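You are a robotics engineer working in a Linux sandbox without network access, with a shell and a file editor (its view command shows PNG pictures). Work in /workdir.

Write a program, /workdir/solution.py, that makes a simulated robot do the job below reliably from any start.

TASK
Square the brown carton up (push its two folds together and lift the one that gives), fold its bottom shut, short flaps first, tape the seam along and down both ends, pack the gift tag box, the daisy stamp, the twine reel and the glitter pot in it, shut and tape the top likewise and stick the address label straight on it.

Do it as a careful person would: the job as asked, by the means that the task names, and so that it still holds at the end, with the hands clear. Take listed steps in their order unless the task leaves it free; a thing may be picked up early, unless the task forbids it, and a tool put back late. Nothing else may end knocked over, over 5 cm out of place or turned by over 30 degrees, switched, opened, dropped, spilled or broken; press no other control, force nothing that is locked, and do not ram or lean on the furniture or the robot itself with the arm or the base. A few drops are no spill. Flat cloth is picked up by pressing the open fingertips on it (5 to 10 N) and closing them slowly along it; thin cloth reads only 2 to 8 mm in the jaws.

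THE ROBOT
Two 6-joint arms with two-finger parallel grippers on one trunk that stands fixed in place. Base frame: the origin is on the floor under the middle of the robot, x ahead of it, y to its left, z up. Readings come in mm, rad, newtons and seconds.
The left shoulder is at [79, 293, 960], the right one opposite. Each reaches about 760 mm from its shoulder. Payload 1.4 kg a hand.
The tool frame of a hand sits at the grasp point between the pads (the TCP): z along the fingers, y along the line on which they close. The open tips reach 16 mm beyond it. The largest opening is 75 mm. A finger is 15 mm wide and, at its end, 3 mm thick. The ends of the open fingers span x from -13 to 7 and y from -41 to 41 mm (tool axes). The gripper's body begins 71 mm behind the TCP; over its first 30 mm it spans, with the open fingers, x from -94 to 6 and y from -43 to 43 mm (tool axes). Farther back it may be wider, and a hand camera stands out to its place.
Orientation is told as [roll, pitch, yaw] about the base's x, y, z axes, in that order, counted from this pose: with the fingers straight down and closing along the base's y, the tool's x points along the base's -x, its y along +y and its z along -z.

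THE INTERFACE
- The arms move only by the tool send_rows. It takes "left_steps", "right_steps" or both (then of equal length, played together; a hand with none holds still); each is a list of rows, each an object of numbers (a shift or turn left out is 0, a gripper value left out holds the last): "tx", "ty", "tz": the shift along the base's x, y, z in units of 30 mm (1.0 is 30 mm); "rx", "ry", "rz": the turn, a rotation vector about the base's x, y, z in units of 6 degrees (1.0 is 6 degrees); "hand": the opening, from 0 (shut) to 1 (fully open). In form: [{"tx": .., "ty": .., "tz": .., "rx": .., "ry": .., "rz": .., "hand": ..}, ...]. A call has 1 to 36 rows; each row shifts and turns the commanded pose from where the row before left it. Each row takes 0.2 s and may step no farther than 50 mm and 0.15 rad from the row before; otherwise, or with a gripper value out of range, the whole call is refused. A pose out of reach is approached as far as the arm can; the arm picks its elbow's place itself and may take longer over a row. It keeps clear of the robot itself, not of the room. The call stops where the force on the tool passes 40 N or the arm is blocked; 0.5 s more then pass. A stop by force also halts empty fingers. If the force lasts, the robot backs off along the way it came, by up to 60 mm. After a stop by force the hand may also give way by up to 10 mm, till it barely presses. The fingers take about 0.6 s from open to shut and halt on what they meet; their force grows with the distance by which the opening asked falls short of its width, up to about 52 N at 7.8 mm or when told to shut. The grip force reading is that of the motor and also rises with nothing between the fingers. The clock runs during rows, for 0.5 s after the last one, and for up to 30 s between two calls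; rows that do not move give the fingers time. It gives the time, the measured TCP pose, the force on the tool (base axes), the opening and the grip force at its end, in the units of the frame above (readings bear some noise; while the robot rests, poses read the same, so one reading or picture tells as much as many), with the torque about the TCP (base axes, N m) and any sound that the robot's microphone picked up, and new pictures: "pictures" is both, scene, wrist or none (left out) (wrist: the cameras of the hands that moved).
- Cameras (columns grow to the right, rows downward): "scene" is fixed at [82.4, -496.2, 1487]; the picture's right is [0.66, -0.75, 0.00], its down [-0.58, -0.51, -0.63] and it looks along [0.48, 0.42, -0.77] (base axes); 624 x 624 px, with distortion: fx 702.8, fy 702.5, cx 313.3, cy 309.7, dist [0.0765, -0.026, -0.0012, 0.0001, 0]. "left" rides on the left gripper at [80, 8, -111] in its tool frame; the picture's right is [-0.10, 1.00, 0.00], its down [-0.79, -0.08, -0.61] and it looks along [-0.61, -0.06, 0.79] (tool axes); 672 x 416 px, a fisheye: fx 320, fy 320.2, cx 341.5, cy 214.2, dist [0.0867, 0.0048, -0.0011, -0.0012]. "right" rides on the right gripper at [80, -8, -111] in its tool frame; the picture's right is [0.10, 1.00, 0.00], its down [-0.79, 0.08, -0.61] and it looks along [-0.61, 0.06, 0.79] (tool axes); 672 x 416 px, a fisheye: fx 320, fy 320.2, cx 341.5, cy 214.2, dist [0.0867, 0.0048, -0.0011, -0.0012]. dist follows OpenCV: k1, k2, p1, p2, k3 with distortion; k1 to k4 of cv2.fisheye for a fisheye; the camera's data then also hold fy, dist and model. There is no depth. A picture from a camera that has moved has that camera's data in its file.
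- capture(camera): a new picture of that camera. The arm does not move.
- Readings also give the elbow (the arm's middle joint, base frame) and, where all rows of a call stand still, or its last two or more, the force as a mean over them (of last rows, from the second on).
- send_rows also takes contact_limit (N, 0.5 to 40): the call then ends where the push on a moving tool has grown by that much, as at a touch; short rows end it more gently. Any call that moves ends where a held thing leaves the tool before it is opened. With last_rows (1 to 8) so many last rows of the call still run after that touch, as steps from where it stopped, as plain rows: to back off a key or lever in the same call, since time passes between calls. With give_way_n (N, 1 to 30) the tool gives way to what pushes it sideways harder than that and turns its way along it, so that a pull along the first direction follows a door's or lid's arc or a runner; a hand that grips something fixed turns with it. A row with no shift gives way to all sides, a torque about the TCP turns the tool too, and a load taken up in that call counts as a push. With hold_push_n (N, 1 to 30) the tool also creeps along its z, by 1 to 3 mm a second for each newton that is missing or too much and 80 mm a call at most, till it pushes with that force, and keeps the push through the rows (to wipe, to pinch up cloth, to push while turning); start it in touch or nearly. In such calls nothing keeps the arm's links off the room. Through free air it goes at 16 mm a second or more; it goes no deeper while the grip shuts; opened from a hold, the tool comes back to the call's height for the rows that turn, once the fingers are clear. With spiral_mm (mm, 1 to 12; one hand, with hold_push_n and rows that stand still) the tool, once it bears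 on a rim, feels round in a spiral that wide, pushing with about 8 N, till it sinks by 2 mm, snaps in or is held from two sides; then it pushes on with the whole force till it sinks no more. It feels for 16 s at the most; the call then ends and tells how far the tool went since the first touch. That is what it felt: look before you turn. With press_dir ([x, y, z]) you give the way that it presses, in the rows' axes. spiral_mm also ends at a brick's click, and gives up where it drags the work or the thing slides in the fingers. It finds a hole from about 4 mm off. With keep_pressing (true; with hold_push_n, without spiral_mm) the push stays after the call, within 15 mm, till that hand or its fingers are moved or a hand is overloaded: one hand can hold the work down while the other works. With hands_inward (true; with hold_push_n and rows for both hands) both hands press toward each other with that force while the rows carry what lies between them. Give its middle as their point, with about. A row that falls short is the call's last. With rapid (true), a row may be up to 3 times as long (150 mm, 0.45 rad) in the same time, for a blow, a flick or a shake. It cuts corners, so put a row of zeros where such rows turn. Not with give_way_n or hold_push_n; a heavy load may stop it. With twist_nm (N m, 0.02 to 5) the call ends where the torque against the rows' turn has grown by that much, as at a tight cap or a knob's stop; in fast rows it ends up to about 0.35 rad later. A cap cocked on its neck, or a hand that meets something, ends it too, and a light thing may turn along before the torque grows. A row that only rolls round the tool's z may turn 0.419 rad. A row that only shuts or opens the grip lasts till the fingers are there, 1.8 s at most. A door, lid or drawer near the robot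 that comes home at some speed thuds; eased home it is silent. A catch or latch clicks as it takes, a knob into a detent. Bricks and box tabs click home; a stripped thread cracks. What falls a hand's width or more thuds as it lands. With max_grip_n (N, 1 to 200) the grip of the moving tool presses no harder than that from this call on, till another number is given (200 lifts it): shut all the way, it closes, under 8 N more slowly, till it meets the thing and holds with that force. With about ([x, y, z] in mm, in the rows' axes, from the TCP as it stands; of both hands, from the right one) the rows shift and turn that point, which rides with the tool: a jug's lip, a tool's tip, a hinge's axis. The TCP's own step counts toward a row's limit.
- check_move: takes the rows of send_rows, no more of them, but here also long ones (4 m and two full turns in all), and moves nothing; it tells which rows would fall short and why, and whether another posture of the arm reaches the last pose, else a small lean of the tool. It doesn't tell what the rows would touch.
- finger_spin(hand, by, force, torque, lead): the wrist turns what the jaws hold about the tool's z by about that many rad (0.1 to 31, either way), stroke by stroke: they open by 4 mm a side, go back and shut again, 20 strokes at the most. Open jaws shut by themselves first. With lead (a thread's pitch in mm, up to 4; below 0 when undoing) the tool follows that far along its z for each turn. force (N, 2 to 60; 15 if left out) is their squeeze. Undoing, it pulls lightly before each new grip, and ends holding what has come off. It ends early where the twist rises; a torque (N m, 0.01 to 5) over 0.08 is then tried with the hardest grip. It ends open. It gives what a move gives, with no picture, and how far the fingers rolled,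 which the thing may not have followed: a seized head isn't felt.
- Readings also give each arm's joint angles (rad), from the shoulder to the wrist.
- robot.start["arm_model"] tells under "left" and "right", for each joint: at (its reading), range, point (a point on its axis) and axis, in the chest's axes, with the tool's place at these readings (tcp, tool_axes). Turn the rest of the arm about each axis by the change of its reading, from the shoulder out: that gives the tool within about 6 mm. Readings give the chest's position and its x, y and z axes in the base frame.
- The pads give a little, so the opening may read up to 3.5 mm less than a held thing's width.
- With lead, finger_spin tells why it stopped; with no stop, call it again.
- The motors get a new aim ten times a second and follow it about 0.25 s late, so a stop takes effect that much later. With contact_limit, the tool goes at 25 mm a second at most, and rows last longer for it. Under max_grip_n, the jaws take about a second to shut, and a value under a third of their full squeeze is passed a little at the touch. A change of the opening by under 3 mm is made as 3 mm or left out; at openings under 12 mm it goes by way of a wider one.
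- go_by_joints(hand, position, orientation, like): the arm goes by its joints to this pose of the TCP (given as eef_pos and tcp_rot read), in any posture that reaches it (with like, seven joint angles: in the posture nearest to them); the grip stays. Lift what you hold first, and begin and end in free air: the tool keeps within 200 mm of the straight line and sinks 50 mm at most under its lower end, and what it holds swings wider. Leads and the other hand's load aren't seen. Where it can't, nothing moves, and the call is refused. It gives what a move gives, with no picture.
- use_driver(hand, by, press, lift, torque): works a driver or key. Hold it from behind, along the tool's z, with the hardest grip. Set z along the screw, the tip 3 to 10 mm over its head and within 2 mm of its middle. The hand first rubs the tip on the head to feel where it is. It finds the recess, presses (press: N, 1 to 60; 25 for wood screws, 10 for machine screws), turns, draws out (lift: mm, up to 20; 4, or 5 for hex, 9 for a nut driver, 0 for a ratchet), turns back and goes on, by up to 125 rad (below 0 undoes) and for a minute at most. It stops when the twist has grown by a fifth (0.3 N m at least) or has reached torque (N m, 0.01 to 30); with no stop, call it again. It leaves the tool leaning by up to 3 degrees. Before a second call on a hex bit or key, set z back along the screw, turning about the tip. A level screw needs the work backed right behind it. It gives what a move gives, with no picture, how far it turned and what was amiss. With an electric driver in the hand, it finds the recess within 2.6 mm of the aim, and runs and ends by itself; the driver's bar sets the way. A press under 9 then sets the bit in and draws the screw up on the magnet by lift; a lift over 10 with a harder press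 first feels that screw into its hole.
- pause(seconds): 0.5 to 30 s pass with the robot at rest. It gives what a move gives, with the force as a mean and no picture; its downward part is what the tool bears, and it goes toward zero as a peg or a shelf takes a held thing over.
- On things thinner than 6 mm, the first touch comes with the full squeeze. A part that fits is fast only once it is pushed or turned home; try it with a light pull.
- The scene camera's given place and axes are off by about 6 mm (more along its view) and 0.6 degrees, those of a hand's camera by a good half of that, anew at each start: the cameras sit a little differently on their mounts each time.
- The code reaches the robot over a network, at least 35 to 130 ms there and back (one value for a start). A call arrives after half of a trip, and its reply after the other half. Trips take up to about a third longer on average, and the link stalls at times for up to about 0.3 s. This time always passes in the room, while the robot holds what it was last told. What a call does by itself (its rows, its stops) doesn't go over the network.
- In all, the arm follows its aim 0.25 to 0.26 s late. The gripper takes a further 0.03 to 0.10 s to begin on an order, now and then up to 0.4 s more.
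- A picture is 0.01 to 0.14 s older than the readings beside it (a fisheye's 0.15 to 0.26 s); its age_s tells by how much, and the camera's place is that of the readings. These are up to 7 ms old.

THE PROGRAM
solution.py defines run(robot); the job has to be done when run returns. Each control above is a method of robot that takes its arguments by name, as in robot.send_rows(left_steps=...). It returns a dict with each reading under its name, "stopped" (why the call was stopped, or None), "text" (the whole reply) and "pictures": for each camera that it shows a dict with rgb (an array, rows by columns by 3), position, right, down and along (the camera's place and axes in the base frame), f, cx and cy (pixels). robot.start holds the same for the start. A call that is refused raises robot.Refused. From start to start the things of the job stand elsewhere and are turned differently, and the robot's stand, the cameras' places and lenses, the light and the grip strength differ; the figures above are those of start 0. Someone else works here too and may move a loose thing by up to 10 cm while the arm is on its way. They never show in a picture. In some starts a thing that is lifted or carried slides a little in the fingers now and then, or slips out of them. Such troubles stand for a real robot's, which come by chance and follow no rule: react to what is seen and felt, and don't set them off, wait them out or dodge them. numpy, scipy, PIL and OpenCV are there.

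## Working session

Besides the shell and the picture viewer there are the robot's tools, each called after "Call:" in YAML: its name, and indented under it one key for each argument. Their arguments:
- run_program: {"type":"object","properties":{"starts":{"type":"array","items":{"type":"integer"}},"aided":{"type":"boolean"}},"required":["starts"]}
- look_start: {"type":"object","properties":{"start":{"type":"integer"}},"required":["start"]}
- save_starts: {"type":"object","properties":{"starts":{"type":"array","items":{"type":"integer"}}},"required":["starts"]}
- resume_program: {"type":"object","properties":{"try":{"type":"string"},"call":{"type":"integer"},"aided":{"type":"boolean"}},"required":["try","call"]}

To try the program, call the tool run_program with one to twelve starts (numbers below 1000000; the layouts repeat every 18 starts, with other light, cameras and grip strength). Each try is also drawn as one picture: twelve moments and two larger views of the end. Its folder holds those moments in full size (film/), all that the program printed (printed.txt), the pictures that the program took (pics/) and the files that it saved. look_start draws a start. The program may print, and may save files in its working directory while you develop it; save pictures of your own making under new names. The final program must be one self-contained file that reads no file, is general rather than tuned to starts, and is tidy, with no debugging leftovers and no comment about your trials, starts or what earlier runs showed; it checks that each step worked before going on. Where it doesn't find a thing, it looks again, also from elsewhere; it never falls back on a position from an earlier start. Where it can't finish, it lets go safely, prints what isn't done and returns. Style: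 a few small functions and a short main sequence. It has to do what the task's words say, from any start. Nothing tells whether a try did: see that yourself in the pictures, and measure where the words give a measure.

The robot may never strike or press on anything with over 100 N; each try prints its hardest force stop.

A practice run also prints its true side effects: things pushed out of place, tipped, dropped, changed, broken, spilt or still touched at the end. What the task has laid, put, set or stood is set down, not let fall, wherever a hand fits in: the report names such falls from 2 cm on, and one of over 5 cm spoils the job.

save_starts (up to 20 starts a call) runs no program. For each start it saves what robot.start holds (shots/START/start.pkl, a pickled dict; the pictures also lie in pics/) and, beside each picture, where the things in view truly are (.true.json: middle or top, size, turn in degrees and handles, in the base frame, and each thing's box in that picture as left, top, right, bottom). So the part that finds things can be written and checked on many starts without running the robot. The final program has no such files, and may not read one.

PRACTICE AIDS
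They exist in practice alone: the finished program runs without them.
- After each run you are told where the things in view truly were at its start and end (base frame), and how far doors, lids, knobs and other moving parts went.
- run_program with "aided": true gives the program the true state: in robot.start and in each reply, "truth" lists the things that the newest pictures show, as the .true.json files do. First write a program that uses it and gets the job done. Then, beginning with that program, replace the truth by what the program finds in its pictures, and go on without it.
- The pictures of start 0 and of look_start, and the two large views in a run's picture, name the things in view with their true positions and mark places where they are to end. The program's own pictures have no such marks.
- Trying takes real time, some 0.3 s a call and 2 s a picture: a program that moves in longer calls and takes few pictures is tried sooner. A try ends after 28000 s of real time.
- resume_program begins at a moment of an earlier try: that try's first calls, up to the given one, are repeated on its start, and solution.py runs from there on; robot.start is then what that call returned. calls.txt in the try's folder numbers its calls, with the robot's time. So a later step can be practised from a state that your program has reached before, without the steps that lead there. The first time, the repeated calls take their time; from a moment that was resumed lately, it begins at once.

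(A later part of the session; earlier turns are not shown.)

Call:
run_program:
  starts: [144,147,148,149,151,152,154,157,158,160,161]
  aided: true

```text
start 144: the program ran to its end; ended at 2049 s after 1016 calls; force stops 1, the hardest at 40 N; side effects: none; picture: runs/107_start144/film.png
truly, at the start (base frame, mm): gift tag box middle [473.0, 194.0, 758.0], turned -92.0 degrees; brown carton inside top [452.0, -91.0, 818.0], turned -107.0 degrees; daisy stamp middle [387.0, 120.0, 756.0], turned -92.0 degrees; twine reel middle [390.0, 204.0, 761.0], turned -92.0 degrees; glitter pot middle [471.0, 109.0, 761.0], turned -92.0 degrees; address label middle [620.0, 174.0, 815.0], turned -88.0 degrees; brown carton back bottom flap middle [365.0, -221.0, 751.0], turned to 0.0 degrees (shut 90.0, open 0.0); brown carton front bottom flap middle [410.0, -78.0, 742.0], turned to 0.0 degrees (shut 90.0, open 0.0); brown carton left bottom flap middle [422.0, -50.0, 748.0], turned to 0.0 degrees (shut 90.0, open 0.0); brown carton right bottom flap middle [360.0, -251.0, 744.0], turned to -0.0 degrees (shut 90.0, open 0.0); brown carton back wall middle [450.0, -247.0, 751.0], turned to 178.0 degrees (shut 90.0, open 0.0); picking tray middle [430.0, 160.0, 746.0], turned -92.0 degrees; brown carton left wall middle [503.0, -75.0, 748.0], turned to 2.0 degrees (shut 90.0, open 0.0); brown carton right wall middle [441.0, -276.0, 744.0], turned to 2.0 degrees (shut 90.0, open 0.0); brown carton back top flap middle [535.0, -274.0, 751.0], turned to 0.0 degrees (shut 90.0, open 0.0); brown carton front top flap middle [579.0, -131.0, 742.0], turned to 0.0 degrees (shut 90.0, open 0.0)
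truly, at the end (base frame, mm): brown carton middle [507.0, -78.0, 792.0], turned -41.0 degrees; address label middle [482.0, -111.0, 845.0], turned -130.0 degrees; picking tray middle [431.0, 160.0, 746.0], turned -92.0 degrees
truly, parts that move: brown carton back bottom flap turns from 90 (shut) to 0 (open) degrees: 0 at the start, -9.6 to 90.4 on the way, 90 at the end; brown carton front bottom flap turns from 90 (shut) to 0 (open) degrees: 0 at the start, -1.8 to 90.5 on the way, 89.9 at the end; brown carton left bottom flap turns from 90 (shut) to 0 (open) degrees: 0 at the start, -4.6 to 156.5 on the way, 89.7 at the end; brown carton right bottom flap turns from 90 (shut) to 0 (open) degrees: -0 at the start, -4.2 to 144 on the way, 89.7 at the end; brown carton back wall turns from 90 (shut) to 0 (open) degrees: 178 at the start, 45 to 178 on the way, 91.7 at the end; brown carton left wall turns from 90 (shut) to 0 (open) degrees: 2 at the start, 2 to 135 on the way, 88.3 at the end; brown carton right wall turns from 90 (shut) to 0 (open) degrees: 2 at the start, 2 to 135 on the way, 88.3 at the end; brown carton back top flap turns from 90 (shut) to 0 (open) degrees: 0 at the start, -11.7 to 90.3 on the way, 89.7 at the end
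done up to 15

start 147: the program ran to its end; ended at 2087 s after 986 calls; force stops 0; side effects: none; picture: runs/107_start147/film.png
truly, at the start (base frame, mm): gift tag box middle [490.0, 202.0, 758.0], turned -87.0 degrees; brown carton inside top [451.0, -68.0, 818.0], turned -98.0 degrees; daisy stamp middle [409.0, 122.0, 756.0], turned -87.0 degrees; twine reel middle [405.0, 205.0, 761.0], turned -87.0 degrees; glitter pot middle [494.0, 118.0, 761.0], turned -87.0 degrees; address label middle [614.0, 152.0, 815.0], turned -89.0 degrees; brown carton front bottom flap middle [407.0, -62.0, 742.0], turned to 0.0 degrees (shut 90.0, open 0.0); brown carton left bottom flap middle [415.0, -33.0, 748.0], turned to 0.0 degrees (shut 90.0, open 0.0); brown carton back bottom flap middle [387.0, -211.0, 751.0], turned to 0.0 degrees (shut 90.0, open 0.0); brown carton right bottom flap middle [387.0, -241.0, 744.0], turned to -0.0 degrees (shut 90.0, open 0.0); brown carton left wall middle [499.0, -44.0, 748.0], turned to 2.0 degrees (shut 90.0, open 0.0); brown carton back wall middle [475.0, -223.0, 751.0], turned to 178.0 degrees (shut 90.0, open 0.0); picking tray middle [449.0, 165.0, 746.0], turned -87.0 degrees; brown carton right wall middle [471.0, -253.0, 744.0], turned to 2.0 degrees (shut 90.0, open 0.0); brown carton left top flap middle [583.0, -56.0, 748.0], turned to 0.0 degrees (shut 90.0, open 0.0); brown carton front top flap middle [583.0, -86.0, 742.0], turned to 0.0 degrees (shut 90.0, open 0.0)
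truly, at the end (base frame, mm): brown carton middle [519.0, -39.0, 792.0], turned -37.0 degrees; address label middle [494.0, -74.0, 845.0], turned -127.0 degrees; picking tray middle [449.0, 165.0, 746.0], turned -87.0 degrees
truly, parts that move: brown carton front bottom flap turns from 90 (shut) to 0 (open) degrees: 0 at the start, -4.1 to 90.3 on the way, 90 at the end; brown carton left bottom flap turns from 90 (shut) to 0 (open) degrees: 0 at the start, -1.2 to 149.5 on the way, 89.7 at the end; brown carton back bottom flap turns from 90 (shut) to 0 (open) degrees: 0 at the start, -25.9 to 90.3 on the way, 89.9 at the end; brown carton right bottom flap turns from 90 (shut) to 0 (open) degrees: -0 at the start, -3.1 to 143.2 on the way, 89.8 at the end; brown carton left wall turns from 90 (shut) to 0 (open) degrees: 2 at the start, 2 to 135 on the way, 89.8 at the end; brown carton back wall turns from 90 (shut) to 0 (open) degrees: 178 at the start, 45 to 178 on the way, 90.2 at the end; brown carton right wall turns from 90 (shut) to 0 (open) degrees: 2 at the start, 2 to 135 on the way, 89.8 at the end; brown carton left top flap turns from 90 (shut) to 0 (open) degrees: 0 at the start, -1.4 to 145 on the way, 90 at the end
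done up to 15

start 148: the program ran to its end; ended at 2424 s after 1208 calls; force stops 0; side effects: none; picture: runs/107_start148/film.png
truly, at the start (base frame, mm): gift tag box middle [542.0, 148.0, 758.0], turned -107.0 degrees; brown carton inside top [484.0, -104.0, 818.0], turned -114.0 degrees; daisy stamp middle [439.0, 100.0, 756.0], turned -107.0 degrees; twine reel middle [464.0, 180.0, 761.0], turned -107.0 degrees; glitter pot middle [516.0, 67.0, 761.0], turned -107.0 degrees; address label middle [681.0, 104.0, 815.0], turned -82.0 degrees; brown carton back bottom flap middle [382.0, -223.0, 751.0], turned to 0.0 degrees (shut 90.0, open 0.0); brown carton right bottom flap middle [373.0, -252.0, 744.0], turned to -0.0 degrees (shut 90.0, open 0.0); brown carton back wall middle [463.0, -259.0, 751.0], turned to 178.0 degrees (shut 90.0, open 0.0); brown carton right wall middle [450.0, -287.0, 744.0], turned to 2.0 degrees (shut 90.0, open 0.0); brown carton front bottom flap middle [444.0, -86.0, 742.0], turned to 0.0 degrees (shut 90.0, open 0.0); brown carton left bottom flap middle [460.0, -60.0, 748.0], turned to 0.0 degrees (shut 90.0, open 0.0); brown carton left wall middle [537.0, -95.0, 748.0], turned to 2.0 degrees (shut 90.0, open 0.0); brown carton back top flap middle [544.0, -296.0, 751.0], turned to 0.0 degrees (shut 90.0, open 0.0); brown carton right top flap middle [528.0, -322.0, 744.0], turned to -0.0 degrees (shut 90.0, open 0.0); brown carton front top flap middle [606.0, -159.0, 742.0], turned to 0.0 degrees (shut 90.0, open 0.0)
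truly, at the end (base frame, mm): brown carton middle [554.0, -78.0, 792.0], turned -45.0 degrees; address label middle [524.0, -106.0, 845.0], turned -134.0 degrees; picking tray middle [492.0, 127.0, 746.0], turned -107.0 degrees
truly, parts that move: brown carton back bottom flap turns from 90 (shut) to 0 (open) degrees: 0 at the start, -19.5 to 90.4 on the way, 89.9 at the end; brown carton right bottom flap turns from 90 (shut) to 0 (open) degrees: -0 at the start, -3.5 to 147.8 on the way, 89.7 at the end; brown carton back wall turns from 90 (shut) to 0 (open) degrees: 178 at the start, 45 to 178 on the way, 90.7 at the end; brown carton right wall turns from 90 (shut) to 0 (open) degrees: 2 at the start, 2 to 135 on the way, 89.3 at the end; brown carton front bottom flap turns from 90 (shut) to 0 (open) degrees: 0 at the start, -0.9 to 90.3 on the way, 89.9 at the end; brown carton left bottom flap turns from 90 (shut) to 0 (open) degrees: 0 at the start, -1.7 to 151.8 on the way, 89.7 at the end; brown carton left wall turns from 90 (shut) to 0 (open) degrees: 2 at the start, 2 to 135 on the way, 89.3 at the end; brown carton back top flap turns from 90 (shut) to 0 (open) degrees: 0 at the start, -9.4 to 90.4 on the way, 89.8 at the end
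Trouble: the carton was moved.
Trouble: a hand was stopped at work: stopped in row 4 (right hand): the arm was blocked; the commanded pose is now the measured one.
Trouble: a hand was stopped at work: stopped in row 3 (right hand): the arm was blocked; the commanded pose is now the measured one.
done up to 15

start 149: the program ran to its end; ended at 1264 s after 588 calls; force stops 0; side effects: none; picture: runs/107_start149/film.png
truly, at the start (base frame, mm): brown carton middle [495.0, 227.0, 742.0], turned -59.0 degrees; gift tag box middle [295.0, 446.0, 758.0], turned -56.0 degrees; brown carton inside top [456.0, 204.0, 818.0], turned -59.0 degrees; daisy stamp middle [270.0, 335.0, 756.0], turned -56.0 degrees; twine reel middle [222.0, 404.0, 761.0], turned -56.0 degrees; glitter pot middle [343.0, 376.0, 761.0], turned -56.0 degrees; address label middle [430.0, 505.0, 815.0], turned -49.0 degrees; picking tray middle [281.0, 393.0, 746.0], turned -56.0 degrees; brown carton left bottom flap middle [406.0, 209.0, 748.0], turned to 0.0 degrees (shut 90.0, open 0.0); label feeder middle [450.0, 523.0, 777.0], turned -49.0 degrees; brown carton front bottom flap middle [418.0, 181.0, 742.0], turned to 0.0 degrees (shut 90.0, open 0.0); brown carton back bottom flap middle [495.0, 53.0, 751.0], turned to 0.0 degrees (shut 90.0, open 0.0); brown carton left wall middle [479.0, 253.0, 748.0], turned to 2.0 degrees (shut 90.0, open 0.0); brown carton right bottom flap middle [514.0, 29.0, 744.0], turned to -0.0 degrees (shut 90.0, open 0.0); brown carton left top flap middle [552.0, 296.0, 748.0], turned to 0.0 degrees (shut 90.0, open 0.0); brown carton back wall middle [572.0, 98.0, 751.0], turned to 178.0 degrees (shut 90.0, open 0.0)
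truly, at the end (base frame, mm): brown carton middle [629.0, 188.0, 866.0], turned 46.0 degrees; gift tag box middle [295.0, 446.0, 758.0], turned -56.0 degrees; brown carton inside top [574.0, 241.0, 911.0], turned 46.0 degrees; daisy stamp middle [270.0, 335.0, 756.0], turned -56.0 degrees; twine reel middle [222.0, 404.0, 761.0], turned -56.0 degrees; glitter pot middle [343.0, 376.0, 761.0], turned -56.0 degrees; address label middle [430.0, 505.0, 815.0], turned -49.0 degrees; picking tray middle [281.0, 393.0, 746.0], turned -56.0 degrees; label feeder middle [450.0, 523.0, 777.0], turned -49.0 degrees; brown carton back wall middle [522.0, 297.0, 866.0], turned to 91.7 degrees (shut 90.0, open 0.0); brown carton back bottom flap middle [549.0, 271.0, 917.0], turned to 90.3 degrees (shut 90.0, open 0.0); brown carton left bottom flap middle [529.0, 192.0, 913.0], turned to 90.0 degrees (shut 90.0, open 0.0); brown carton back top flap middle [522.0, 297.0, 778.0], turned to 1.1 degrees (shut 90.0, open 0.0); brown carton left wall middle [501.0, 165.0, 866.0], turned to 88.3 degrees (shut 90.0, open 0.0); brown carton right bottom flap middle [622.0, 292.0, 913.0], turned to 90.0 degrees (shut 90.0, open 0.0); yellow t-shirt middle [391.0, 766.0, 778.0], its own corners (two of the hem, then the upper outer ends) [[482.0, 720.0, 747.0], [419.0, 788.0, 745.0], [393.0, 866.0, 748.0], [347.0, 674.0, 745.0]], the middle of its top edge [295.0, 804.0, 755.0], 23% lying open
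truly, parts that move: brown carton left bottom flap turns from 90 (shut) to 0 (open) degrees: 0 at the start, -9.4 to 142.9 on the way, 90 at the end; brown carton front bottom flap turns from 90 (shut) to 0 (open) degrees: 0 at the start, -2.1 to 90.3 on the way, 90.3 at the end; brown carton back bottom flap turns from 90 (shut) to 0 (open) degrees: 0 at the start, -13.1 to 90.3 on the way, 90.3 at the end; brown carton left wall turns from 90 (shut) to 0 (open) degrees: 2 at the start, 2 to 135 on the way, 88.3 at the end; brown carton right bottom flap turns from 90 (shut) to 0 (open) degrees: -0 at the start, -4.6 to 146.2 on the way, 90 at the end; brown carton left top flap turns from 90 (shut) to 0 (open) degrees: 0 at the start, -1.2 to 1.2 on the way, 1.2 at the end; brown carton back wall turns from 90 (shut) to 0 (open) degrees: 178 at the start, 45 to 178 on the way, 91.7 at the end; brown carton front top flap turns from 90 (shut) to 0 (open) degrees: 0 at the start, -2.2 to 1.5 on the way, 1.5 at the end
Trouble: a hand was stopped at work: out of reach.
Trouble: the right hand cannot get at its work.
Trouble: the right hand cannot get at its work.
Trouble: the right hand cannot get at its work.
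Trouble: the right hand cannot get at its work.
GAVE UP 7 tape the bottom

start 151: the program ran to its end; ended at 1869 s after 912 calls; force stops 0; side effects: none; picture: runs/107_start151/film.png
truly, at the start (base frame, mm): brown carton middle [491.0, -131.0, 742.0], turned -104.0 degrees; gift tag box middle [474.0, 161.0, 758.0], turned -95.0 degrees; brown carton inside top [447.0, -120.0, 818.0], turned -104.0 degrees; daisy stamp middle [383.0, 92.0, 756.0], turned -95.0 degrees; twine reel middle [391.0, 176.0, 761.0], turned -95.0 degrees; glitter pot middle [466.0, 76.0, 761.0], turned -95.0 degrees; address label middle [606.0, 95.0, 815.0], turned -85.0 degrees; picking tray middle [429.0, 130.0, 746.0], turned -95.0 degrees; brown carton front bottom flap middle [405.0, -109.0, 742.0], turned to 0.0 degrees (shut 90.0, open 0.0); brown carton left bottom flap middle [416.0, -81.0, 748.0], turned to 0.0 degrees (shut 90.0, open 0.0); brown carton back bottom flap middle [368.0, -255.0, 751.0], turned to 0.0 degrees (shut 90.0, open 0.0); brown carton right bottom flap middle [364.0, -285.0, 744.0], turned to -0.0 degrees (shut 90.0, open 0.0); brown carton left wall middle [498.0, -102.0, 748.0], turned to 2.0 degrees (shut 90.0, open 0.0); brown carton back wall middle [454.0, -276.0, 751.0], turned to 178.0 degrees (shut 90.0, open 0.0); brown carton right wall middle [446.0, -306.0, 744.0], turned to 2.0 degrees (shut 90.0, open 0.0); brown carton left top flap middle [580.0, -123.0, 748.0], turned to 0.0 degrees (shut 90.0, open 0.0)
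truly, at the end (base frame, mm): brown carton middle [551.0, -93.0, 792.0], turned -47.0 degrees; address label middle [517.0, -126.0, 845.0], turned -138.0 degrees; picking tray middle [429.0, 130.0, 746.0], turned -95.0 degrees
truly, parts that move: brown carton front bottom flap turns from 90 (shut) to 0 (open) degrees: 0 at the start, -2.9 to 90.6 on the way, 90 at the end; brown carton left bottom flap turns from 90 (shut) to 0 (open) degrees: 0 at the start, -1.3 to 160.4 on the way, 89.7 at the end; brown carton back bottom flap turns from 90 (shut) to 0 (open) degrees: 0 at the start, -18.3 to 90.6 on the way, 89.9 at the end; brown carton right bottom flap turns from 90 (shut) to 0 (open) degrees: -0 at the start, -1.5 to 143.2 on the way, 89.7 at the end; brown carton left wall turns from 90 (shut) to 0 (open) degrees: 2 at the start, 2 to 135 on the way, 89.2 at the end; brown carton back wall turns from 90 (shut) to 0 (open) degrees: 178 at the start, 45 to 178 on the way, 90.8 at the end; brown carton right wall turns from 90 (shut) to 0 (open) degrees: 2 at the start, 2 to 135 on the way, 89.2 at the end; brown carton left top flap turns from 90 (shut) to 0 (open) degrees: 0 at the start, -1.4 to 155.3 on the way, 91.9 at the end
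Trouble: a hand was stopped: out of reach.
done up to 15

start 152: the program ran to its end; ended at 1848 s after 927 calls; force stops 0; side effects: none; picture: runs/107_start152/film.png
truly, at the start (base frame, mm): brown carton middle [410.0, -136.0, 742.0], turned -90.0 degrees; gift tag box middle [433.0, 154.0, 758.0], turned -90.0 degrees; brown carton inside top [365.0, -136.0, 818.0], turned -90.0 degrees; daisy stamp middle [348.0, 77.0, 756.0], turned -90.0 degrees; twine reel middle [349.0, 161.0, 761.0], turned -90.0 degrees; glitter pot middle [432.0, 69.0, 761.0], turned -90.0 degrees; address label middle [558.0, 104.0, 815.0], turned -93.0 degrees; picking tray middle [390.0, 119.0, 746.0], turned -90.0 degrees; brown carton left bottom flap middle [325.0, -106.0, 748.0], turned to 0.0 degrees (shut 90.0, open 0.0); brown carton front bottom flap middle [321.0, -136.0, 742.0], turned to 0.0 degrees (shut 90.0, open 0.0); brown carton left wall middle [409.0, -106.0, 748.0], turned to 2.0 degrees (shut 90.0, open 0.0); brown carton back bottom flap middle [322.0, -286.0, 751.0], turned to 0.0 degrees (shut 90.0, open 0.0); brown carton left top flap middle [494.0, -105.0, 748.0], turned to 0.0 degrees (shut 90.0, open 0.0); brown carton back wall middle [411.0, -286.0, 751.0], turned to 178.0 degrees (shut 90.0, open 0.0); brown carton front top flap middle [498.0, -135.0, 742.0], turned to 0.0 degrees (shut 90.0, open 0.0); brown carton right bottom flap middle [326.0, -316.0, 744.0], turned to -0.0 degrees (shut 90.0, open 0.0)
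truly, at the end (base frame, mm): brown carton middle [502.0, -77.0, 792.0], turned -42.0 degrees; address label middle [471.0, -106.0, 845.0], turned -132.0 degrees; picking tray middle [391.0, 119.0, 746.0], turned -90.0 degrees
truly, parts that move: brown carton left bottom flap turns from 90 (shut) to 0 (open) degrees: 0 at the start, -2.2 to 149.4 on the way, 89.7 at the end; brown carton front bottom flap turns from 90 (shut) to 0 (open) degrees: 0 at the start, -1.8 to 90.3 on the way, 89.9 at the end; brown carton left wall turns from 90 (shut) to 0 (open) degrees: 2 at the start, 2 to 135 on the way, 89.7 at the end; brown carton back bottom flap turns from 90 (shut) to 0 (open) degrees: 0 at the start, -15.9 to 90.3 on the way, 90 at the end; brown carton left top flap turns from 90 (shut) to 0 (open) degrees: 0 at the start, -1.4 to 157.1 on the way, 92.2 at the end; brown carton back wall turns from 90 (shut) to 0 (open) degrees: 178 at the start, 45 to 178 on the way, 90.3 at the end; brown carton front top flap turns from 90 (shut) to 0 (open) degrees: 0 at the start, -2.5 to 90.5 on the way, 90.3 at the end; brown carton right bottom flap turns from 90 (shut) to 0 (open) degrees: -0 at the start, -5.6 to 144.8 on the way, 89.8 at the end
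done up to 15

start 154: the program ran to its end; ended at 1944 s after 916 calls; force stops 0; side effects: none; picture: runs/107_start154/film.png
truly, at the start (base frame, mm): brown carton middle [306.0, -81.0, 742.0], turned -87.0 degrees; gift tag box middle [346.0, 197.0, 758.0], turned -95.0 degrees; brown carton inside top [261.0, -84.0, 818.0], turned -87.0 degrees; daisy stamp middle [256.0, 127.0, 756.0], turned -95.0 degrees; twine reel middle [263.0, 211.0, 761.0], turned -95.0 degrees; glitter pot middle [339.0, 112.0, 761.0], turned -95.0 degrees; address label middle [473.0, 168.0, 815.0], turned -104.0 degrees; picking tray middle [301.0, 165.0, 746.0], turned -95.0 degrees; brown carton left wall middle [304.0, -51.0, 748.0], turned to 2.0 degrees (shut 90.0, open 0.0); label feeder middle [498.0, 162.0, 777.0], turned -104.0 degrees; brown carton left bottom flap middle [219.0, -56.0, 748.0], turned to 0.0 degrees (shut 90.0, open 0.0); brown carton front bottom flap middle [217.0, -86.0, 742.0], turned to 0.0 degrees (shut 90.0, open 0.0); brown carton left top flap middle [389.0, -46.0, 748.0], turned to 0.0 degrees (shut 90.0, open 0.0); brown carton front top flap middle [394.0, -76.0, 742.0], turned to 0.0 degrees (shut 90.0, open 0.0); brown carton back wall middle [314.0, -231.0, 751.0], turned to 178.0 degrees (shut 90.0, open 0.0); brown carton back bottom flap middle [225.0, -236.0, 751.0], turned to 0.0 degrees (shut 90.0, open 0.0)
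truly, at the end (base frame, mm): brown carton middle [458.0, -50.0, 792.0], turned -48.0 degrees; address label middle [431.0, -86.0, 845.0], turned -138.0 degrees; picking tray middle [301.0, 165.0, 746.0], turned -95.0 degrees; label feeder middle [498.0, 162.0, 777.0], turned -104.0 degrees; yellow t-shirt middle [618.0, 365.0, 778.0], its own corners (two of the hem, then the upper outer ends) [[650.0, 268.0, 747.0], [653.0, 360.0, 745.0], [690.0, 434.0, 748.0], [523.0, 331.0, 745.0]], the middle of its top edge [578.0, 460.0, 755.0], 23% lying open; sorting tub middle [607.0, 367.0, 770.0], turned 0.0 degrees
truly, parts that move: brown carton left wall turns from 90 (shut) to 0 (open) degrees: 2 at the start, 2 to 135 on the way, 87.8 at the end; brown carton left bottom flap turns from 90 (shut) to 0 (open) degrees: 0 at the start, -1.5 to 157.2 on the way, 89.7 at the end; brown carton front bottom flap turns from 90 (shut) to 0 (open) degrees: 0 at the start, -2.7 to 90.4 on the way, 89.9 at the end; brown carton left top flap turns from 90 (shut) to 0 (open) degrees: 0 at the start, -1.4 to 144.6 on the way, 90 at the end; brown carton front top flap turns from 90 (shut) to 0 (open) degrees: 0 at the start, -0.3 to 90.4 on the way, 90.3 at the end; brown carton back wall turns from 90 (shut) to 0 (open) degrees: 178 at the start, 45 to 178 on the way, 92.2 at the end; brown carton back bottom flap turns from 90 (shut) to 0 (open) degrees: 0 at the start, -13 to 90.4 on the way, 89.9 at the end; brown carton right bottom flap turns from 90 (shut) to 0 (open) degrees: -0 at the start, -4.8 to 144.5 on the way, 89.7 at the end
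done up to 15

start 157: the program ran to its end; ended at 2266 s after 1103 calls; force stops 0; side effects: none; picture: runs/107_start157/film.png
truly, at the start (base frame, mm): brown carton middle [458.0, 199.0, 742.0], turned -38.0 degrees; gift tag box middle [281.0, 420.0, 758.0], turned -63.0 degrees; brown carton inside top [431.0, 164.0, 818.0], turned -38.0 degrees; daisy stamp middle [242.0, 313.0, 756.0], turned -63.0 degrees; twine reel middle [203.0, 388.0, 761.0], turned -63.0 degrees; glitter pot middle [320.0, 345.0, 761.0], turned -63.0 degrees; address label middle [387.0, 496.0, 815.0], turned -54.0 degrees; picking tray middle [260.0, 370.0, 746.0], turned -63.0 degrees; brown carton left bottom flap middle [382.0, 151.0, 748.0], turned to 0.0 degrees (shut 90.0, open 0.0); brown carton front bottom flap middle [403.0, 129.0, 742.0], turned to 0.0 degrees (shut 90.0, open 0.0); label feeder middle [408.0, 511.0, 777.0], turned -54.0 degrees; brown carton left wall middle [434.0, 218.0, 748.0], turned to 2.0 degrees (shut 90.0, open 0.0); brown carton back bottom flap middle [522.0, 37.0, 751.0], turned to 0.0 degrees (shut 90.0, open 0.0); brown carton left top flap middle [487.0, 285.0, 748.0], turned to 0.0 degrees (shut 90.0, open 0.0); brown carton right bottom flap middle [548.0, 22.0, 744.0], turned to -0.0 degrees (shut 90.0, open 0.0); brown carton front top flap middle [513.0, 269.0, 742.0], turned to 0.0 degrees (shut 90.0, open 0.0)
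truly, at the end (base frame, mm): brown carton middle [488.0, 151.0, 792.0], turned -25.0 degrees; address label middle [470.0, 110.0, 845.0], turned -117.0 degrees; picking tray middle [260.0, 370.0, 746.0], turned -63.0 degrees; label feeder middle [408.0, 511.0, 777.0], turned -54.0 degrees; brown carton left wall middle [361.0, 126.0, 792.0], turned to 87.8 degrees (shut 90.0, open 0.0); brown carton left top flap middle [396.0, 111.0, 839.0], turned to 90.0 degrees (shut 90.0, open 0.0); yellow t-shirt middle [355.0, 730.0, 778.0], its own corners (two of the hem, then the upper outer ends) [[447.0, 685.0, 747.0], [384.0, 752.0, 745.0], [358.0, 830.0, 748.0], [312.0, 639.0, 745.0]], the middle of its top edge [260.0, 769.0, 755.0], 23% lying open; sorting tub middle [346.0, 724.0, 770.0], turned 45.0 degrees; brown carton front top flap middle [472.0, 117.0, 843.0], turned to 90.3 degrees (shut 90.0, open 0.0)
truly, parts that move: brown carton left bottom flap turns from 90 (shut) to 0 (open) degrees: 0 at the start, -6.9 to 145.5 on the way, 89.7 at the end; brown carton front bottom flap turns from 90 (shut) to 0 (open) degrees: 0 at the start, -2.6 to 90.4 on the way, 90 at the end; brown carton left wall turns from 90 (shut) to 0 (open) degrees: 2 at the start, 2 to 135 on the way, 87.8 at the end; brown carton back bottom flap turns from 90 (shut) to 0 (open) degrees: 0 at the start, -12.7 to 90.4 on the way, 90 at the end; brown carton left top flap turns from 90 (shut) to 0 (open) degrees: 0 at the start, -1.3 to 146.5 on the way, 90 at the end; brown carton right bottom flap turns from 90 (shut) to 0 (open) degrees: -0 at the start, -8 to 153.5 on the way, 89.7 at the end; brown carton front top flap turns from 90 (shut) to 0 (open) degrees: 0 at the start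, -0.1 to 90.4 on the way, 90.3 at the end; brown carton back wall turns from 90 (shut) to 0 (open) degrees: 178 at the start, 45 to 178 on the way, 92.2 at the end
Trouble: a hand was stopped: out of reach.
Trouble: a hand was stopped: out of reach.
Trouble: the label is not on the carton.
Trouble: the label is not on the carton.
done up to 15

start 158: the program ran to its end; ended at 1306 s after 617 calls; force stops 0; side effects: order gun is still touched; picture: runs/107_start158/film.png
truly, at the start (base frame, mm): brown carton middle [506.0, 237.0, 742.0], turned -45.0 degrees; gift tag box middle [291.0, 447.0, 758.0], turned -45.0 degrees; brown carton inside top [474.0, 205.0, 818.0], turned -45.0 degrees; daisy stamp middle [286.0, 333.0, 756.0], turned -45.0 degrees; twine reel middle [227.0, 392.0, 761.0], turned -45.0 degrees; glitter pot middle [351.0, 387.0, 761.0], turned -45.0 degrees; address label middle [441.0, 519.0, 815.0], turned -45.0 degrees; picking tray middle [286.0, 392.0, 746.0], turned -45.0 degrees; brown carton left wall middle [484.0, 258.0, 748.0], turned to 2.0 degrees (shut 90.0, open 0.0); brown carton left bottom flap middle [424.0, 198.0, 748.0], turned to 0.0 degrees (shut 90.0, open 0.0); label feeder middle [460.0, 537.0, 777.0], turned -45.0 degrees; brown carton front bottom flap middle [443.0, 174.0, 742.0], turned to 0.0 degrees (shut 90.0, open 0.0); brown carton left top flap middle [544.0, 318.0, 748.0], turned to 0.0 degrees (shut 90.0, open 0.0); brown carton back bottom flap middle [549.0, 68.0, 751.0], turned to 0.0 degrees (shut 90.0, open 0.0); brown carton front top flap middle [568.0, 300.0, 742.0], turned to 0.0 degrees (shut 90.0, open 0.0); brown carton right bottom flap middle [573.0,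 50.0, 744.0], turned to -0.0 degrees (shut 90.0, open 0.0)
truly, at the end (base frame, mm): brown carton middle [436.0, 71.0, 866.0], turned -18.0 degrees; gift tag box middle [291.0, 447.0, 758.0], turned -45.0 degrees; brown carton inside top [460.0, 144.0, 911.0], turned -18.0 degrees; daisy stamp middle [286.0, 333.0, 756.0], turned -45.0 degrees; twine reel middle [227.0, 392.0, 761.0], turned -45.0 degrees; glitter pot middle [351.0, 387.0, 761.0], turned -45.0 degrees; address label middle [441.0, 519.0, 815.0], turned -45.0 degrees; blue tape gun middle [615.0, -81.0, 858.0], turned 79.0 degrees; brown carton right wall middle [564.0, 110.0, 866.0], turned to 87.4 degrees (shut 90.0, open 0.0); brown carton right top flap middle [564.0, 110.0, 782.0], turned to 0.8 degrees (shut 90.0, open 0.0); brown carton right bottom flap middle [529.0, 123.0, 913.0], turned to 90.0 degrees (shut 90.0, open 0.0); brown carton front top flap middle [436.0, 71.0, 778.0], turned to 1.3 degrees (shut 90.0, open 0.0); brown carton front bottom flap middle [445.0, 98.0, 942.0], turned to 48.4 degrees (shut 90.0, open 0.0); picking tray middle [286.0, 392.0, 746.0], turned -45.0 degrees; brown carton left wall middle [361.0, 176.0, 866.0], turned to 87.4 degrees (shut 90.0, open 0.0); brown carton left bottom flap middle [397.0, 162.0, 914.0], turned to 88.7 degrees (shut 90.0, open 0.0)
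truly, parts that move: brown carton left wall turns from 90 (shut) to 0 (open) degrees: 2 at the start, 2 to 135 on the way, 87.4 at the end; brown carton left bottom flap turns from 90 (shut) to 0 (open) degrees: 0 at the start, -8.4 to 142.1 on the way, 88.7 at the end; brown carton front bottom flap turns from 90 (shut) to 0 (open) degrees: 0 at the start, -1 to 90.3 on the way, 48.4 at the end; brown carton left top flap turns from 90 (shut) to 0 (open) degrees: 0 at the start, -1.1 to 0 on the way, -0.9 at the end; brown carton back bottom flap turns from 90 (shut) to 0 (open) degrees: 0 at the start, -10 to 90.3 on the way, 53.2 at the end; brown carton front top flap turns from 90 (shut) to 0 (open) degrees: 0 at the start, -1.3 to 2.6 on the way, 1.3 at the end; brown carton right bottom flap turns from 90 (shut) to 0 (open) degrees: -0 at the start, -6.1 to 150.4 on the way, 90 at the end; brown carton back wall turns from 90 (shut) to 0 (open) degrees: 178 at the start, 45 to 178 on the way, 92.6 at the end
Trouble: the right hand cannot get at its work.
Trouble: a hand was stopped: stopped in row 2 (right hand): the arm was blocked; the commanded pose is now the measured one.
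Trouble: a hand was stopped: stopped in row 1 (right hand): the arm was blocked; the commanded pose is now the measured one.
The right arm could not withdraw: a hand was stopped: out of reach.
Trouble: 'gun'.
Trouble: the right hand cannot get at its work.
Trouble: a hand was stopped at work: stopped in row 6 (right hand): the arm was blocked; the commanded pose is now the measured one.
The right arm could not withdraw: a hand was stopped: out of reach.
GAVE UP 7 tape the bottom

start 160: the program ran to its end; ended at 1855 s after 925 calls; force stops 0; side effects: none; picture: runs/107_start160/film.png
truly, at the start (base frame, mm): gift tag box middle [422.0, 160.0, 758.0], turned -90.0 degrees; brown carton inside top [380.0, -140.0, 818.0], turned -90.0 degrees; daisy stamp middle [338.0, 83.0, 756.0], turned -90.0 degrees; twine reel middle [338.0, 167.0, 761.0], turned -90.0 degrees; glitter pot middle [422.0, 75.0, 761.0], turned -90.0 degrees; address label middle [579.0, 105.0, 815.0], turned -90.0 degrees; brown carton back bottom flap middle [336.0, -290.0, 751.0], turned to 0.0 degrees (shut 90.0, open 0.0); brown carton front bottom flap middle [336.0, -140.0, 742.0], turned to 0.0 degrees (shut 90.0, open 0.0); brown carton back wall middle [425.0, -290.0, 751.0], turned to 178.0 degrees (shut 90.0, open 0.0); brown carton left bottom flap middle [340.0, -110.0, 748.0], turned to 0.0 degrees (shut 90.0, open 0.0); brown carton left wall middle [425.0, -110.0, 748.0], turned to 2.0 degrees (shut 90.0, open 0.0); brown carton right bottom flap middle [340.0, -320.0, 744.0], turned to -0.0 degrees (shut 90.0, open 0.0); brown carton right wall middle [425.0, -320.0, 744.0], turned to 2.0 degrees (shut 90.0, open 0.0); brown carton back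 top flap middle [514.0, -290.0, 751.0], turned to 0.0 degrees (shut 90.0, open 0.0); brown carton front top flap middle [514.0, -140.0, 742.0], turned to 0.0 degrees (shut 90.0, open 0.0); brown carton left top flap middle [510.0, -110.0, 748.0], turned to 0.0 degrees (shut 90.0, open 0.0)
truly, at the end (base frame, mm): brown carton middle [523.0, -70.0, 792.0], turned -43.0 degrees; address label middle [494.0, -104.0, 845.0], turned -134.0 degrees; picking tray middle [380.0, 125.0, 746.0], turned -90.0 degrees
truly, parts that move: brown carton back bottom flap turns from 90 (shut) to 0 (open) degrees: 0 at the start, -14.3 to 90.5 on the way, 89.9 at the end; brown carton front bottom flap turns from 90 (shut) to 0 (open) degrees: 0 at the start, -2.2 to 90.6 on the way, 90 at the end; brown carton back wall turns from 90 (shut) to 0 (open) degrees: 178 at the start, 45 to 178 on the way, 91.4 at the end; brown carton left bottom flap turns from 90 (shut) to 0 (open) degrees: 0 at the start, -6.5 to 160.3 on the way, 89.7 at the end; brown carton left wall turns from 90 (shut) to 0 (open) degrees: 2 at the start, 2 to 135 on the way, 88.6 at the end; brown carton right bottom flap turns from 90 (shut) to 0 (open) degrees: -0 at the start, -2.1 to 144.7 on the way, 89.7 at the end; brown carton right wall turns from 90 (shut) to 0 (open) degrees: 2 at the start, 2 to 135 on the way, 88.6 at the end; brown carton back top flap turns from 90 (shut) to 0 (open) degrees: 0 at the start, -8.1 to 90.4 on the way, 90 at the end
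Trouble: there is no place where the hands can do the work.
done up to 15

start 161: the program ran to its end; ended at 1996 s after 949 calls; force stops 1, the hardest at 40 N; side effects: none; picture: runs/107_start161/film.png
truly, at the start (base frame, mm): brown carton middle [425.0, -140.0, 742.0], turned -90.0 degrees; gift tag box middle [422.0, 160.0, 758.0], turned -90.0 degrees; brown carton inside top [380.0, -140.0, 818.0], turned -90.0 degrees; daisy stamp middle [338.0, 83.0, 756.0], turned -90.0 degrees; twine reel middle [338.0, 167.0, 761.0], turned -90.0 degrees; glitter pot middle [422.0, 75.0, 761.0], turned -90.0 degrees; address label middle [579.0, 105.0, 815.0], turned -90.0 degrees; brown carton left bottom flap middle [340.0, -110.0, 748.0], turned to 0.0 degrees (shut 90.0, open 0.0); brown carton front bottom flap middle [336.0, -140.0, 742.0], turned to 0.0 degrees (shut 90.0, open 0.0); picking tray middle [380.0, 125.0, 746.0], turned -90.0 degrees; brown carton left wall middle [425.0, -110.0, 748.0], turned to 2.0 degrees (shut 90.0, open 0.0); brown carton back bottom flap middle [336.0, -290.0, 751.0], turned to 0.0 degrees (shut 90.0, open 0.0); brown carton back wall middle [425.0, -290.0, 751.0], turned to 178.0 degrees (shut 90.0, open 0.0); brown carton right bottom flap middle [340.0, -320.0, 744.0], turned to -0.0 degrees (shut 90.0, open 0.0); brown carton left top flap middle [510.0, -110.0, 748.0], turned to 0.0 degrees (shut 90.0, open 0.0); brown carton front top flap middle [514.0, -140.0, 742.0], turned to 0.0 degrees (shut 90.0, open 0.0)
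truly, at the end (base frame, mm): brown carton middle [532.0, -102.0, 792.0], turned -44.0 degrees; address label middle [505.0, -132.0, 845.0], turned -134.0 degrees; picking tray middle [380.0, 125.0, 746.0], turned -90.0 degrees
truly, parts that move: brown carton left bottom flap turns from 90 (shut) to 0 (open) degrees: 0 at the start, -5 to 148.5 on the way, 89.7 at the end; brown carton front bottom flap turns from 90 (shut) to 0 (open) degrees: 0 at the start, -1.7 to 90.4 on the way, 89.9 at the end; brown carton left wall turns from 90 (shut) to 0 (open) degrees: 2 at the start, 2 to 135 on the way, 88.7 at the end; brown carton back bottom flap turns from 90 (shut) to 0 (open) degrees: 0 at the start, -14.8 to 90.3 on the way, 89.9 at the end; brown carton back wall turns from 90 (shut) to 0 (open) degrees: 178 at the start, 45 to 178 on the way, 91.3 at the end; brown carton right bottom flap turns from 90 (shut) to 0 (open) degrees: -0 at the start, -4.4 to 143.3 on the way, 89.7 at the end; brown carton left top flap turns from 90 (shut) to 0 (open) degrees: 0 at the start, -1.4 to 156.9 on the way, 90.3 at the end; brown carton front top flap turns from 90 (shut) to 0 (open) degrees: 0 at the start, -2.4 to 90.4 on the way, 90.3 at the end
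Trouble: the carton's folds did not give.
Trouble: a hand was stopped: stopped in row 6 (left hand): the force on the tool passed its limit at 40 N (the readings are from after the stop); the commanded pose is now the measured one.
done up to 15
```

```bash
cd /workdir && for s in 148 149 158 157 151 160; do echo "== $s"; grep -n "STOPPED\|TROUBLE" runs/107_start$s/log.txt | cut -c1-260; done
```

```text
== 148
115:[212] TROUBLE the carton was moved persist/fold_shorts/fold_both_shorts/fold_down/hold/pinch/approach/expect
215:[404] STOPPED stopped in row 1 (right hand): the arm was blocked; the commanded pose is now the measured one tape_end/run_tape/tape/roll/work
216:[405] STOPPED stopped in row 4 (right hand): the arm was blocked; the commanded pose is now the measured one tape_end/run_tape/tape/roll/work
217:[405] TROUBLE a hand was stopped at work: stopped in row 4 (right hand): the arm was blocked; the commanded pose is now the measured one persist/tape_end/run_tape/tape/roll/work/expect
219:[418] STOPPED short [array([14.5,  0.1])] withdraw/let_go
529:[1025] STOPPED stopped in row 1 (right hand): the arm was blocked; the commanded pose is now the measured one tape_end/run_tape/tape/roll/work
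530:[1026] STOPPED stopped in row 4 (right hand): the arm was blocked; the commanded pose is now the measured one tape_end/run_tape/tape/roll/work
531:[1027] STOPPED stopped in row 3 (right hand): the arm was blocked; the commanded pose is now the measured one tape_end/run_tape/tape/roll/work
532:[1027] TROUBLE a hand was stopped at work: stopped in row 3 (right hand): the arm was blocked; the commanded pose is now the measured one persist/tape_end/run_tape/tape/roll/work/expect
== 149
231:[429] STOPPED short [array([21.8,  3. ])] tape_end/run_tape/tape/roll/work
232:[430] STOPPED short [array([26.9,  2.8])] tape_end/run_tape/tape/roll/work
233:[431] STOPPED short [array([32.6,  3.2])] tape_end/run_tape/tape/roll/work
235:[432] STOPPED short [array([45.2,  1.7])] tape_end/run_tape/tape/roll/work
236:[433] STOPPED short [array([39.8,  3.4])] tape_end/run_tape/tape/roll/work
237:[434] STOPPED short [array([39.3,  3.4])] tape_end/run_tape/tape/roll/work
238:[435] STOPPED short [array([38.7,  3.4])] tape_end/run_tape/tape/roll/work
239:[435] TROUBLE a hand was stopped at work: out of reach persist/tape_end/run_tape/tape/roll/work/expect
241:[437] STOPPED short [array([122.3,  26.9])] withdraw/ease_off
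242:[438] STOPPED short [array([21.4,  2.9])] withdraw/ease_off
254:[465] TROUBLE the right hand cannot get at its work persist/tape_end/run_tape/lift_gun/adopt
270:[520] TROUBLE the right hand cannot get at its work persist/tape_end/run_tape/lift_gun/adopt
279:[546] TROUBLE the right hand cannot get at its work persist/tape_end/run_tape/lift_gun/adopt
288:[575] TROUBLE the right hand cannot get at its work persist/tape_end/run_tape/lift_gun/adopt
== 158
99:[182] TROUBLE the right hand cannot get at its work persist/fold_shorts/fold_both_shorts/fold_down/adopt
214:[436] STOPPED stopped in row 2 (right hand): the arm was blocked; the commanded pose is now the measured one tape_end/run_tape/tape/move
215:[436] TROUBLE a hand was stopped: stopped in row 2 (right hand): the arm was blocked; the commanded pose is now the measured one persist/tape_end/run_tape/tape/move/go/expect
217:[445] STOPPED short [array([0., 0.])] withdraw/let_go/put_back/set_free/grip
232:[481] STOPPED stopped in row 1 (right hand): the arm was blocked; the commanded pose is now the measured one tape_end/run_tape/tape/move
233:[481] TROUBLE a hand was stopped: stopped in row 1 (right hand): the arm was blocked; the commanded pose is now the measured one persist/tape_end/run_tape/tape/move/go/expect
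235:[487] STOPPED short [array([48.8,  5.5])] withdraw/let_go/put_back/travel
236:[487] TROUBLE 'gun' persist/tape_end/ready_gun
254:[554] TROUBLE the right hand cannot get at its work persist/tape_end/run_tape/lift_gun/take_gun/reach_for/<lambda>/adopt
276:[609] STOPPED stopped in row 1 (right hand): the arm was blocked; the commanded pose is now the measured one tape_end/run_tape/tape/roll/work
277:[610] STOPPED stopped in row 6 (right hand): the arm was blocked; the commanded pose is now the measured one tape_end/run_tape/tape/roll/work
278:[611] STOPPED stopped in row 6 (right hand): the arm was blocked; the commanded pose is now the measured one tape_end/run_tape/tape/roll/work
279:[611] TROUBLE a hand was stopped at work: stopped in row 6 (right hand): the arm was blocked; the commanded pose is now the measured one persist/tape_end/run_tape/tape/roll/work/expect
281:[617] STOPPED short [array([124. ,   7.8])] withdraw/let_go/put_back/travel
== 157
176:[322] STOPPED short [array([64.1, 45.3])] fold_longs/fold_both_longs/bend
177:[322] TROUBLE a hand was stopped: out of reach persist/fold_longs/fold_both_longs/bend/go/expect
179:[324] STOPPED short [array([47.5,  9.9])] withdraw/ease_off
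349:[596] STOPPED short [array([103.3,  57.4])] pack_goods/pack/pass_on/carry/travel
350:[596] TROUBLE a hand was stopped: out of reach persist/pack_goods/pack/pass_on/carry/travel/go/expect
561:[969] STOPPED stopped in row 3 (left hand): the held thing left the tool; the commanded pose is now the measured one stick_label/lay_label/grip
568:[990] TROUBLE the label is not on the carton persist/stick_label/expect
583:[1029] TROUBLE the label is not on the carton persist/stick_label/expect
== 151
294:[481] STOPPED short [array([44.4,  7.3])] pack_goods/pack/pick/reach_for/travel
295:[481] TROUBLE a hand was stopped: out of reach persist/pack_goods/pack/pick/reach_for/travel/go/expect
297:[487] STOPPED short [array([57.7,  0.1])] withdraw/let_go
307:[494] STOPPED short [array([14.9,  2.4])] pack_goods/pack/pick/reach_for/travel
308:[496] STOPPED short [array([4.8, 0.9])] pack_goods/pack/pick/reach_for/travel/move
311:[503] STOPPED short [array([9.9, 0.1])] pack_goods/pack/pick/move
336:[573] STOPPED short [array([29.4,  0.4])] pack_goods/pack/pick/move
== 160
190:[353] STOPPED stopped in row 1 (right hand): the arm was blocked; the commanded pose is now the measured one tape_end/run_tape/tape/roll/work
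191:[354] STOPPED stopped in row 4 (right hand): the arm was blocked; the commanded pose is now the measured one tape_end/run_tape/tape/roll/work
193:[356] STOPPED stopped in row 7 (right hand): the arm was blocked; the commanded pose is now the measured one tape_end/run_tape/tape/roll/work
203:[370] STOPPED stopped in row 5 (right hand): the arm was blocked; the commanded pose is now the measured one tape_end/run_tape/tape/roll/work
267:[450] TROUBLE there is no place where the hands can do the work persist/pack_goods/rehearsed/rehearsed
```

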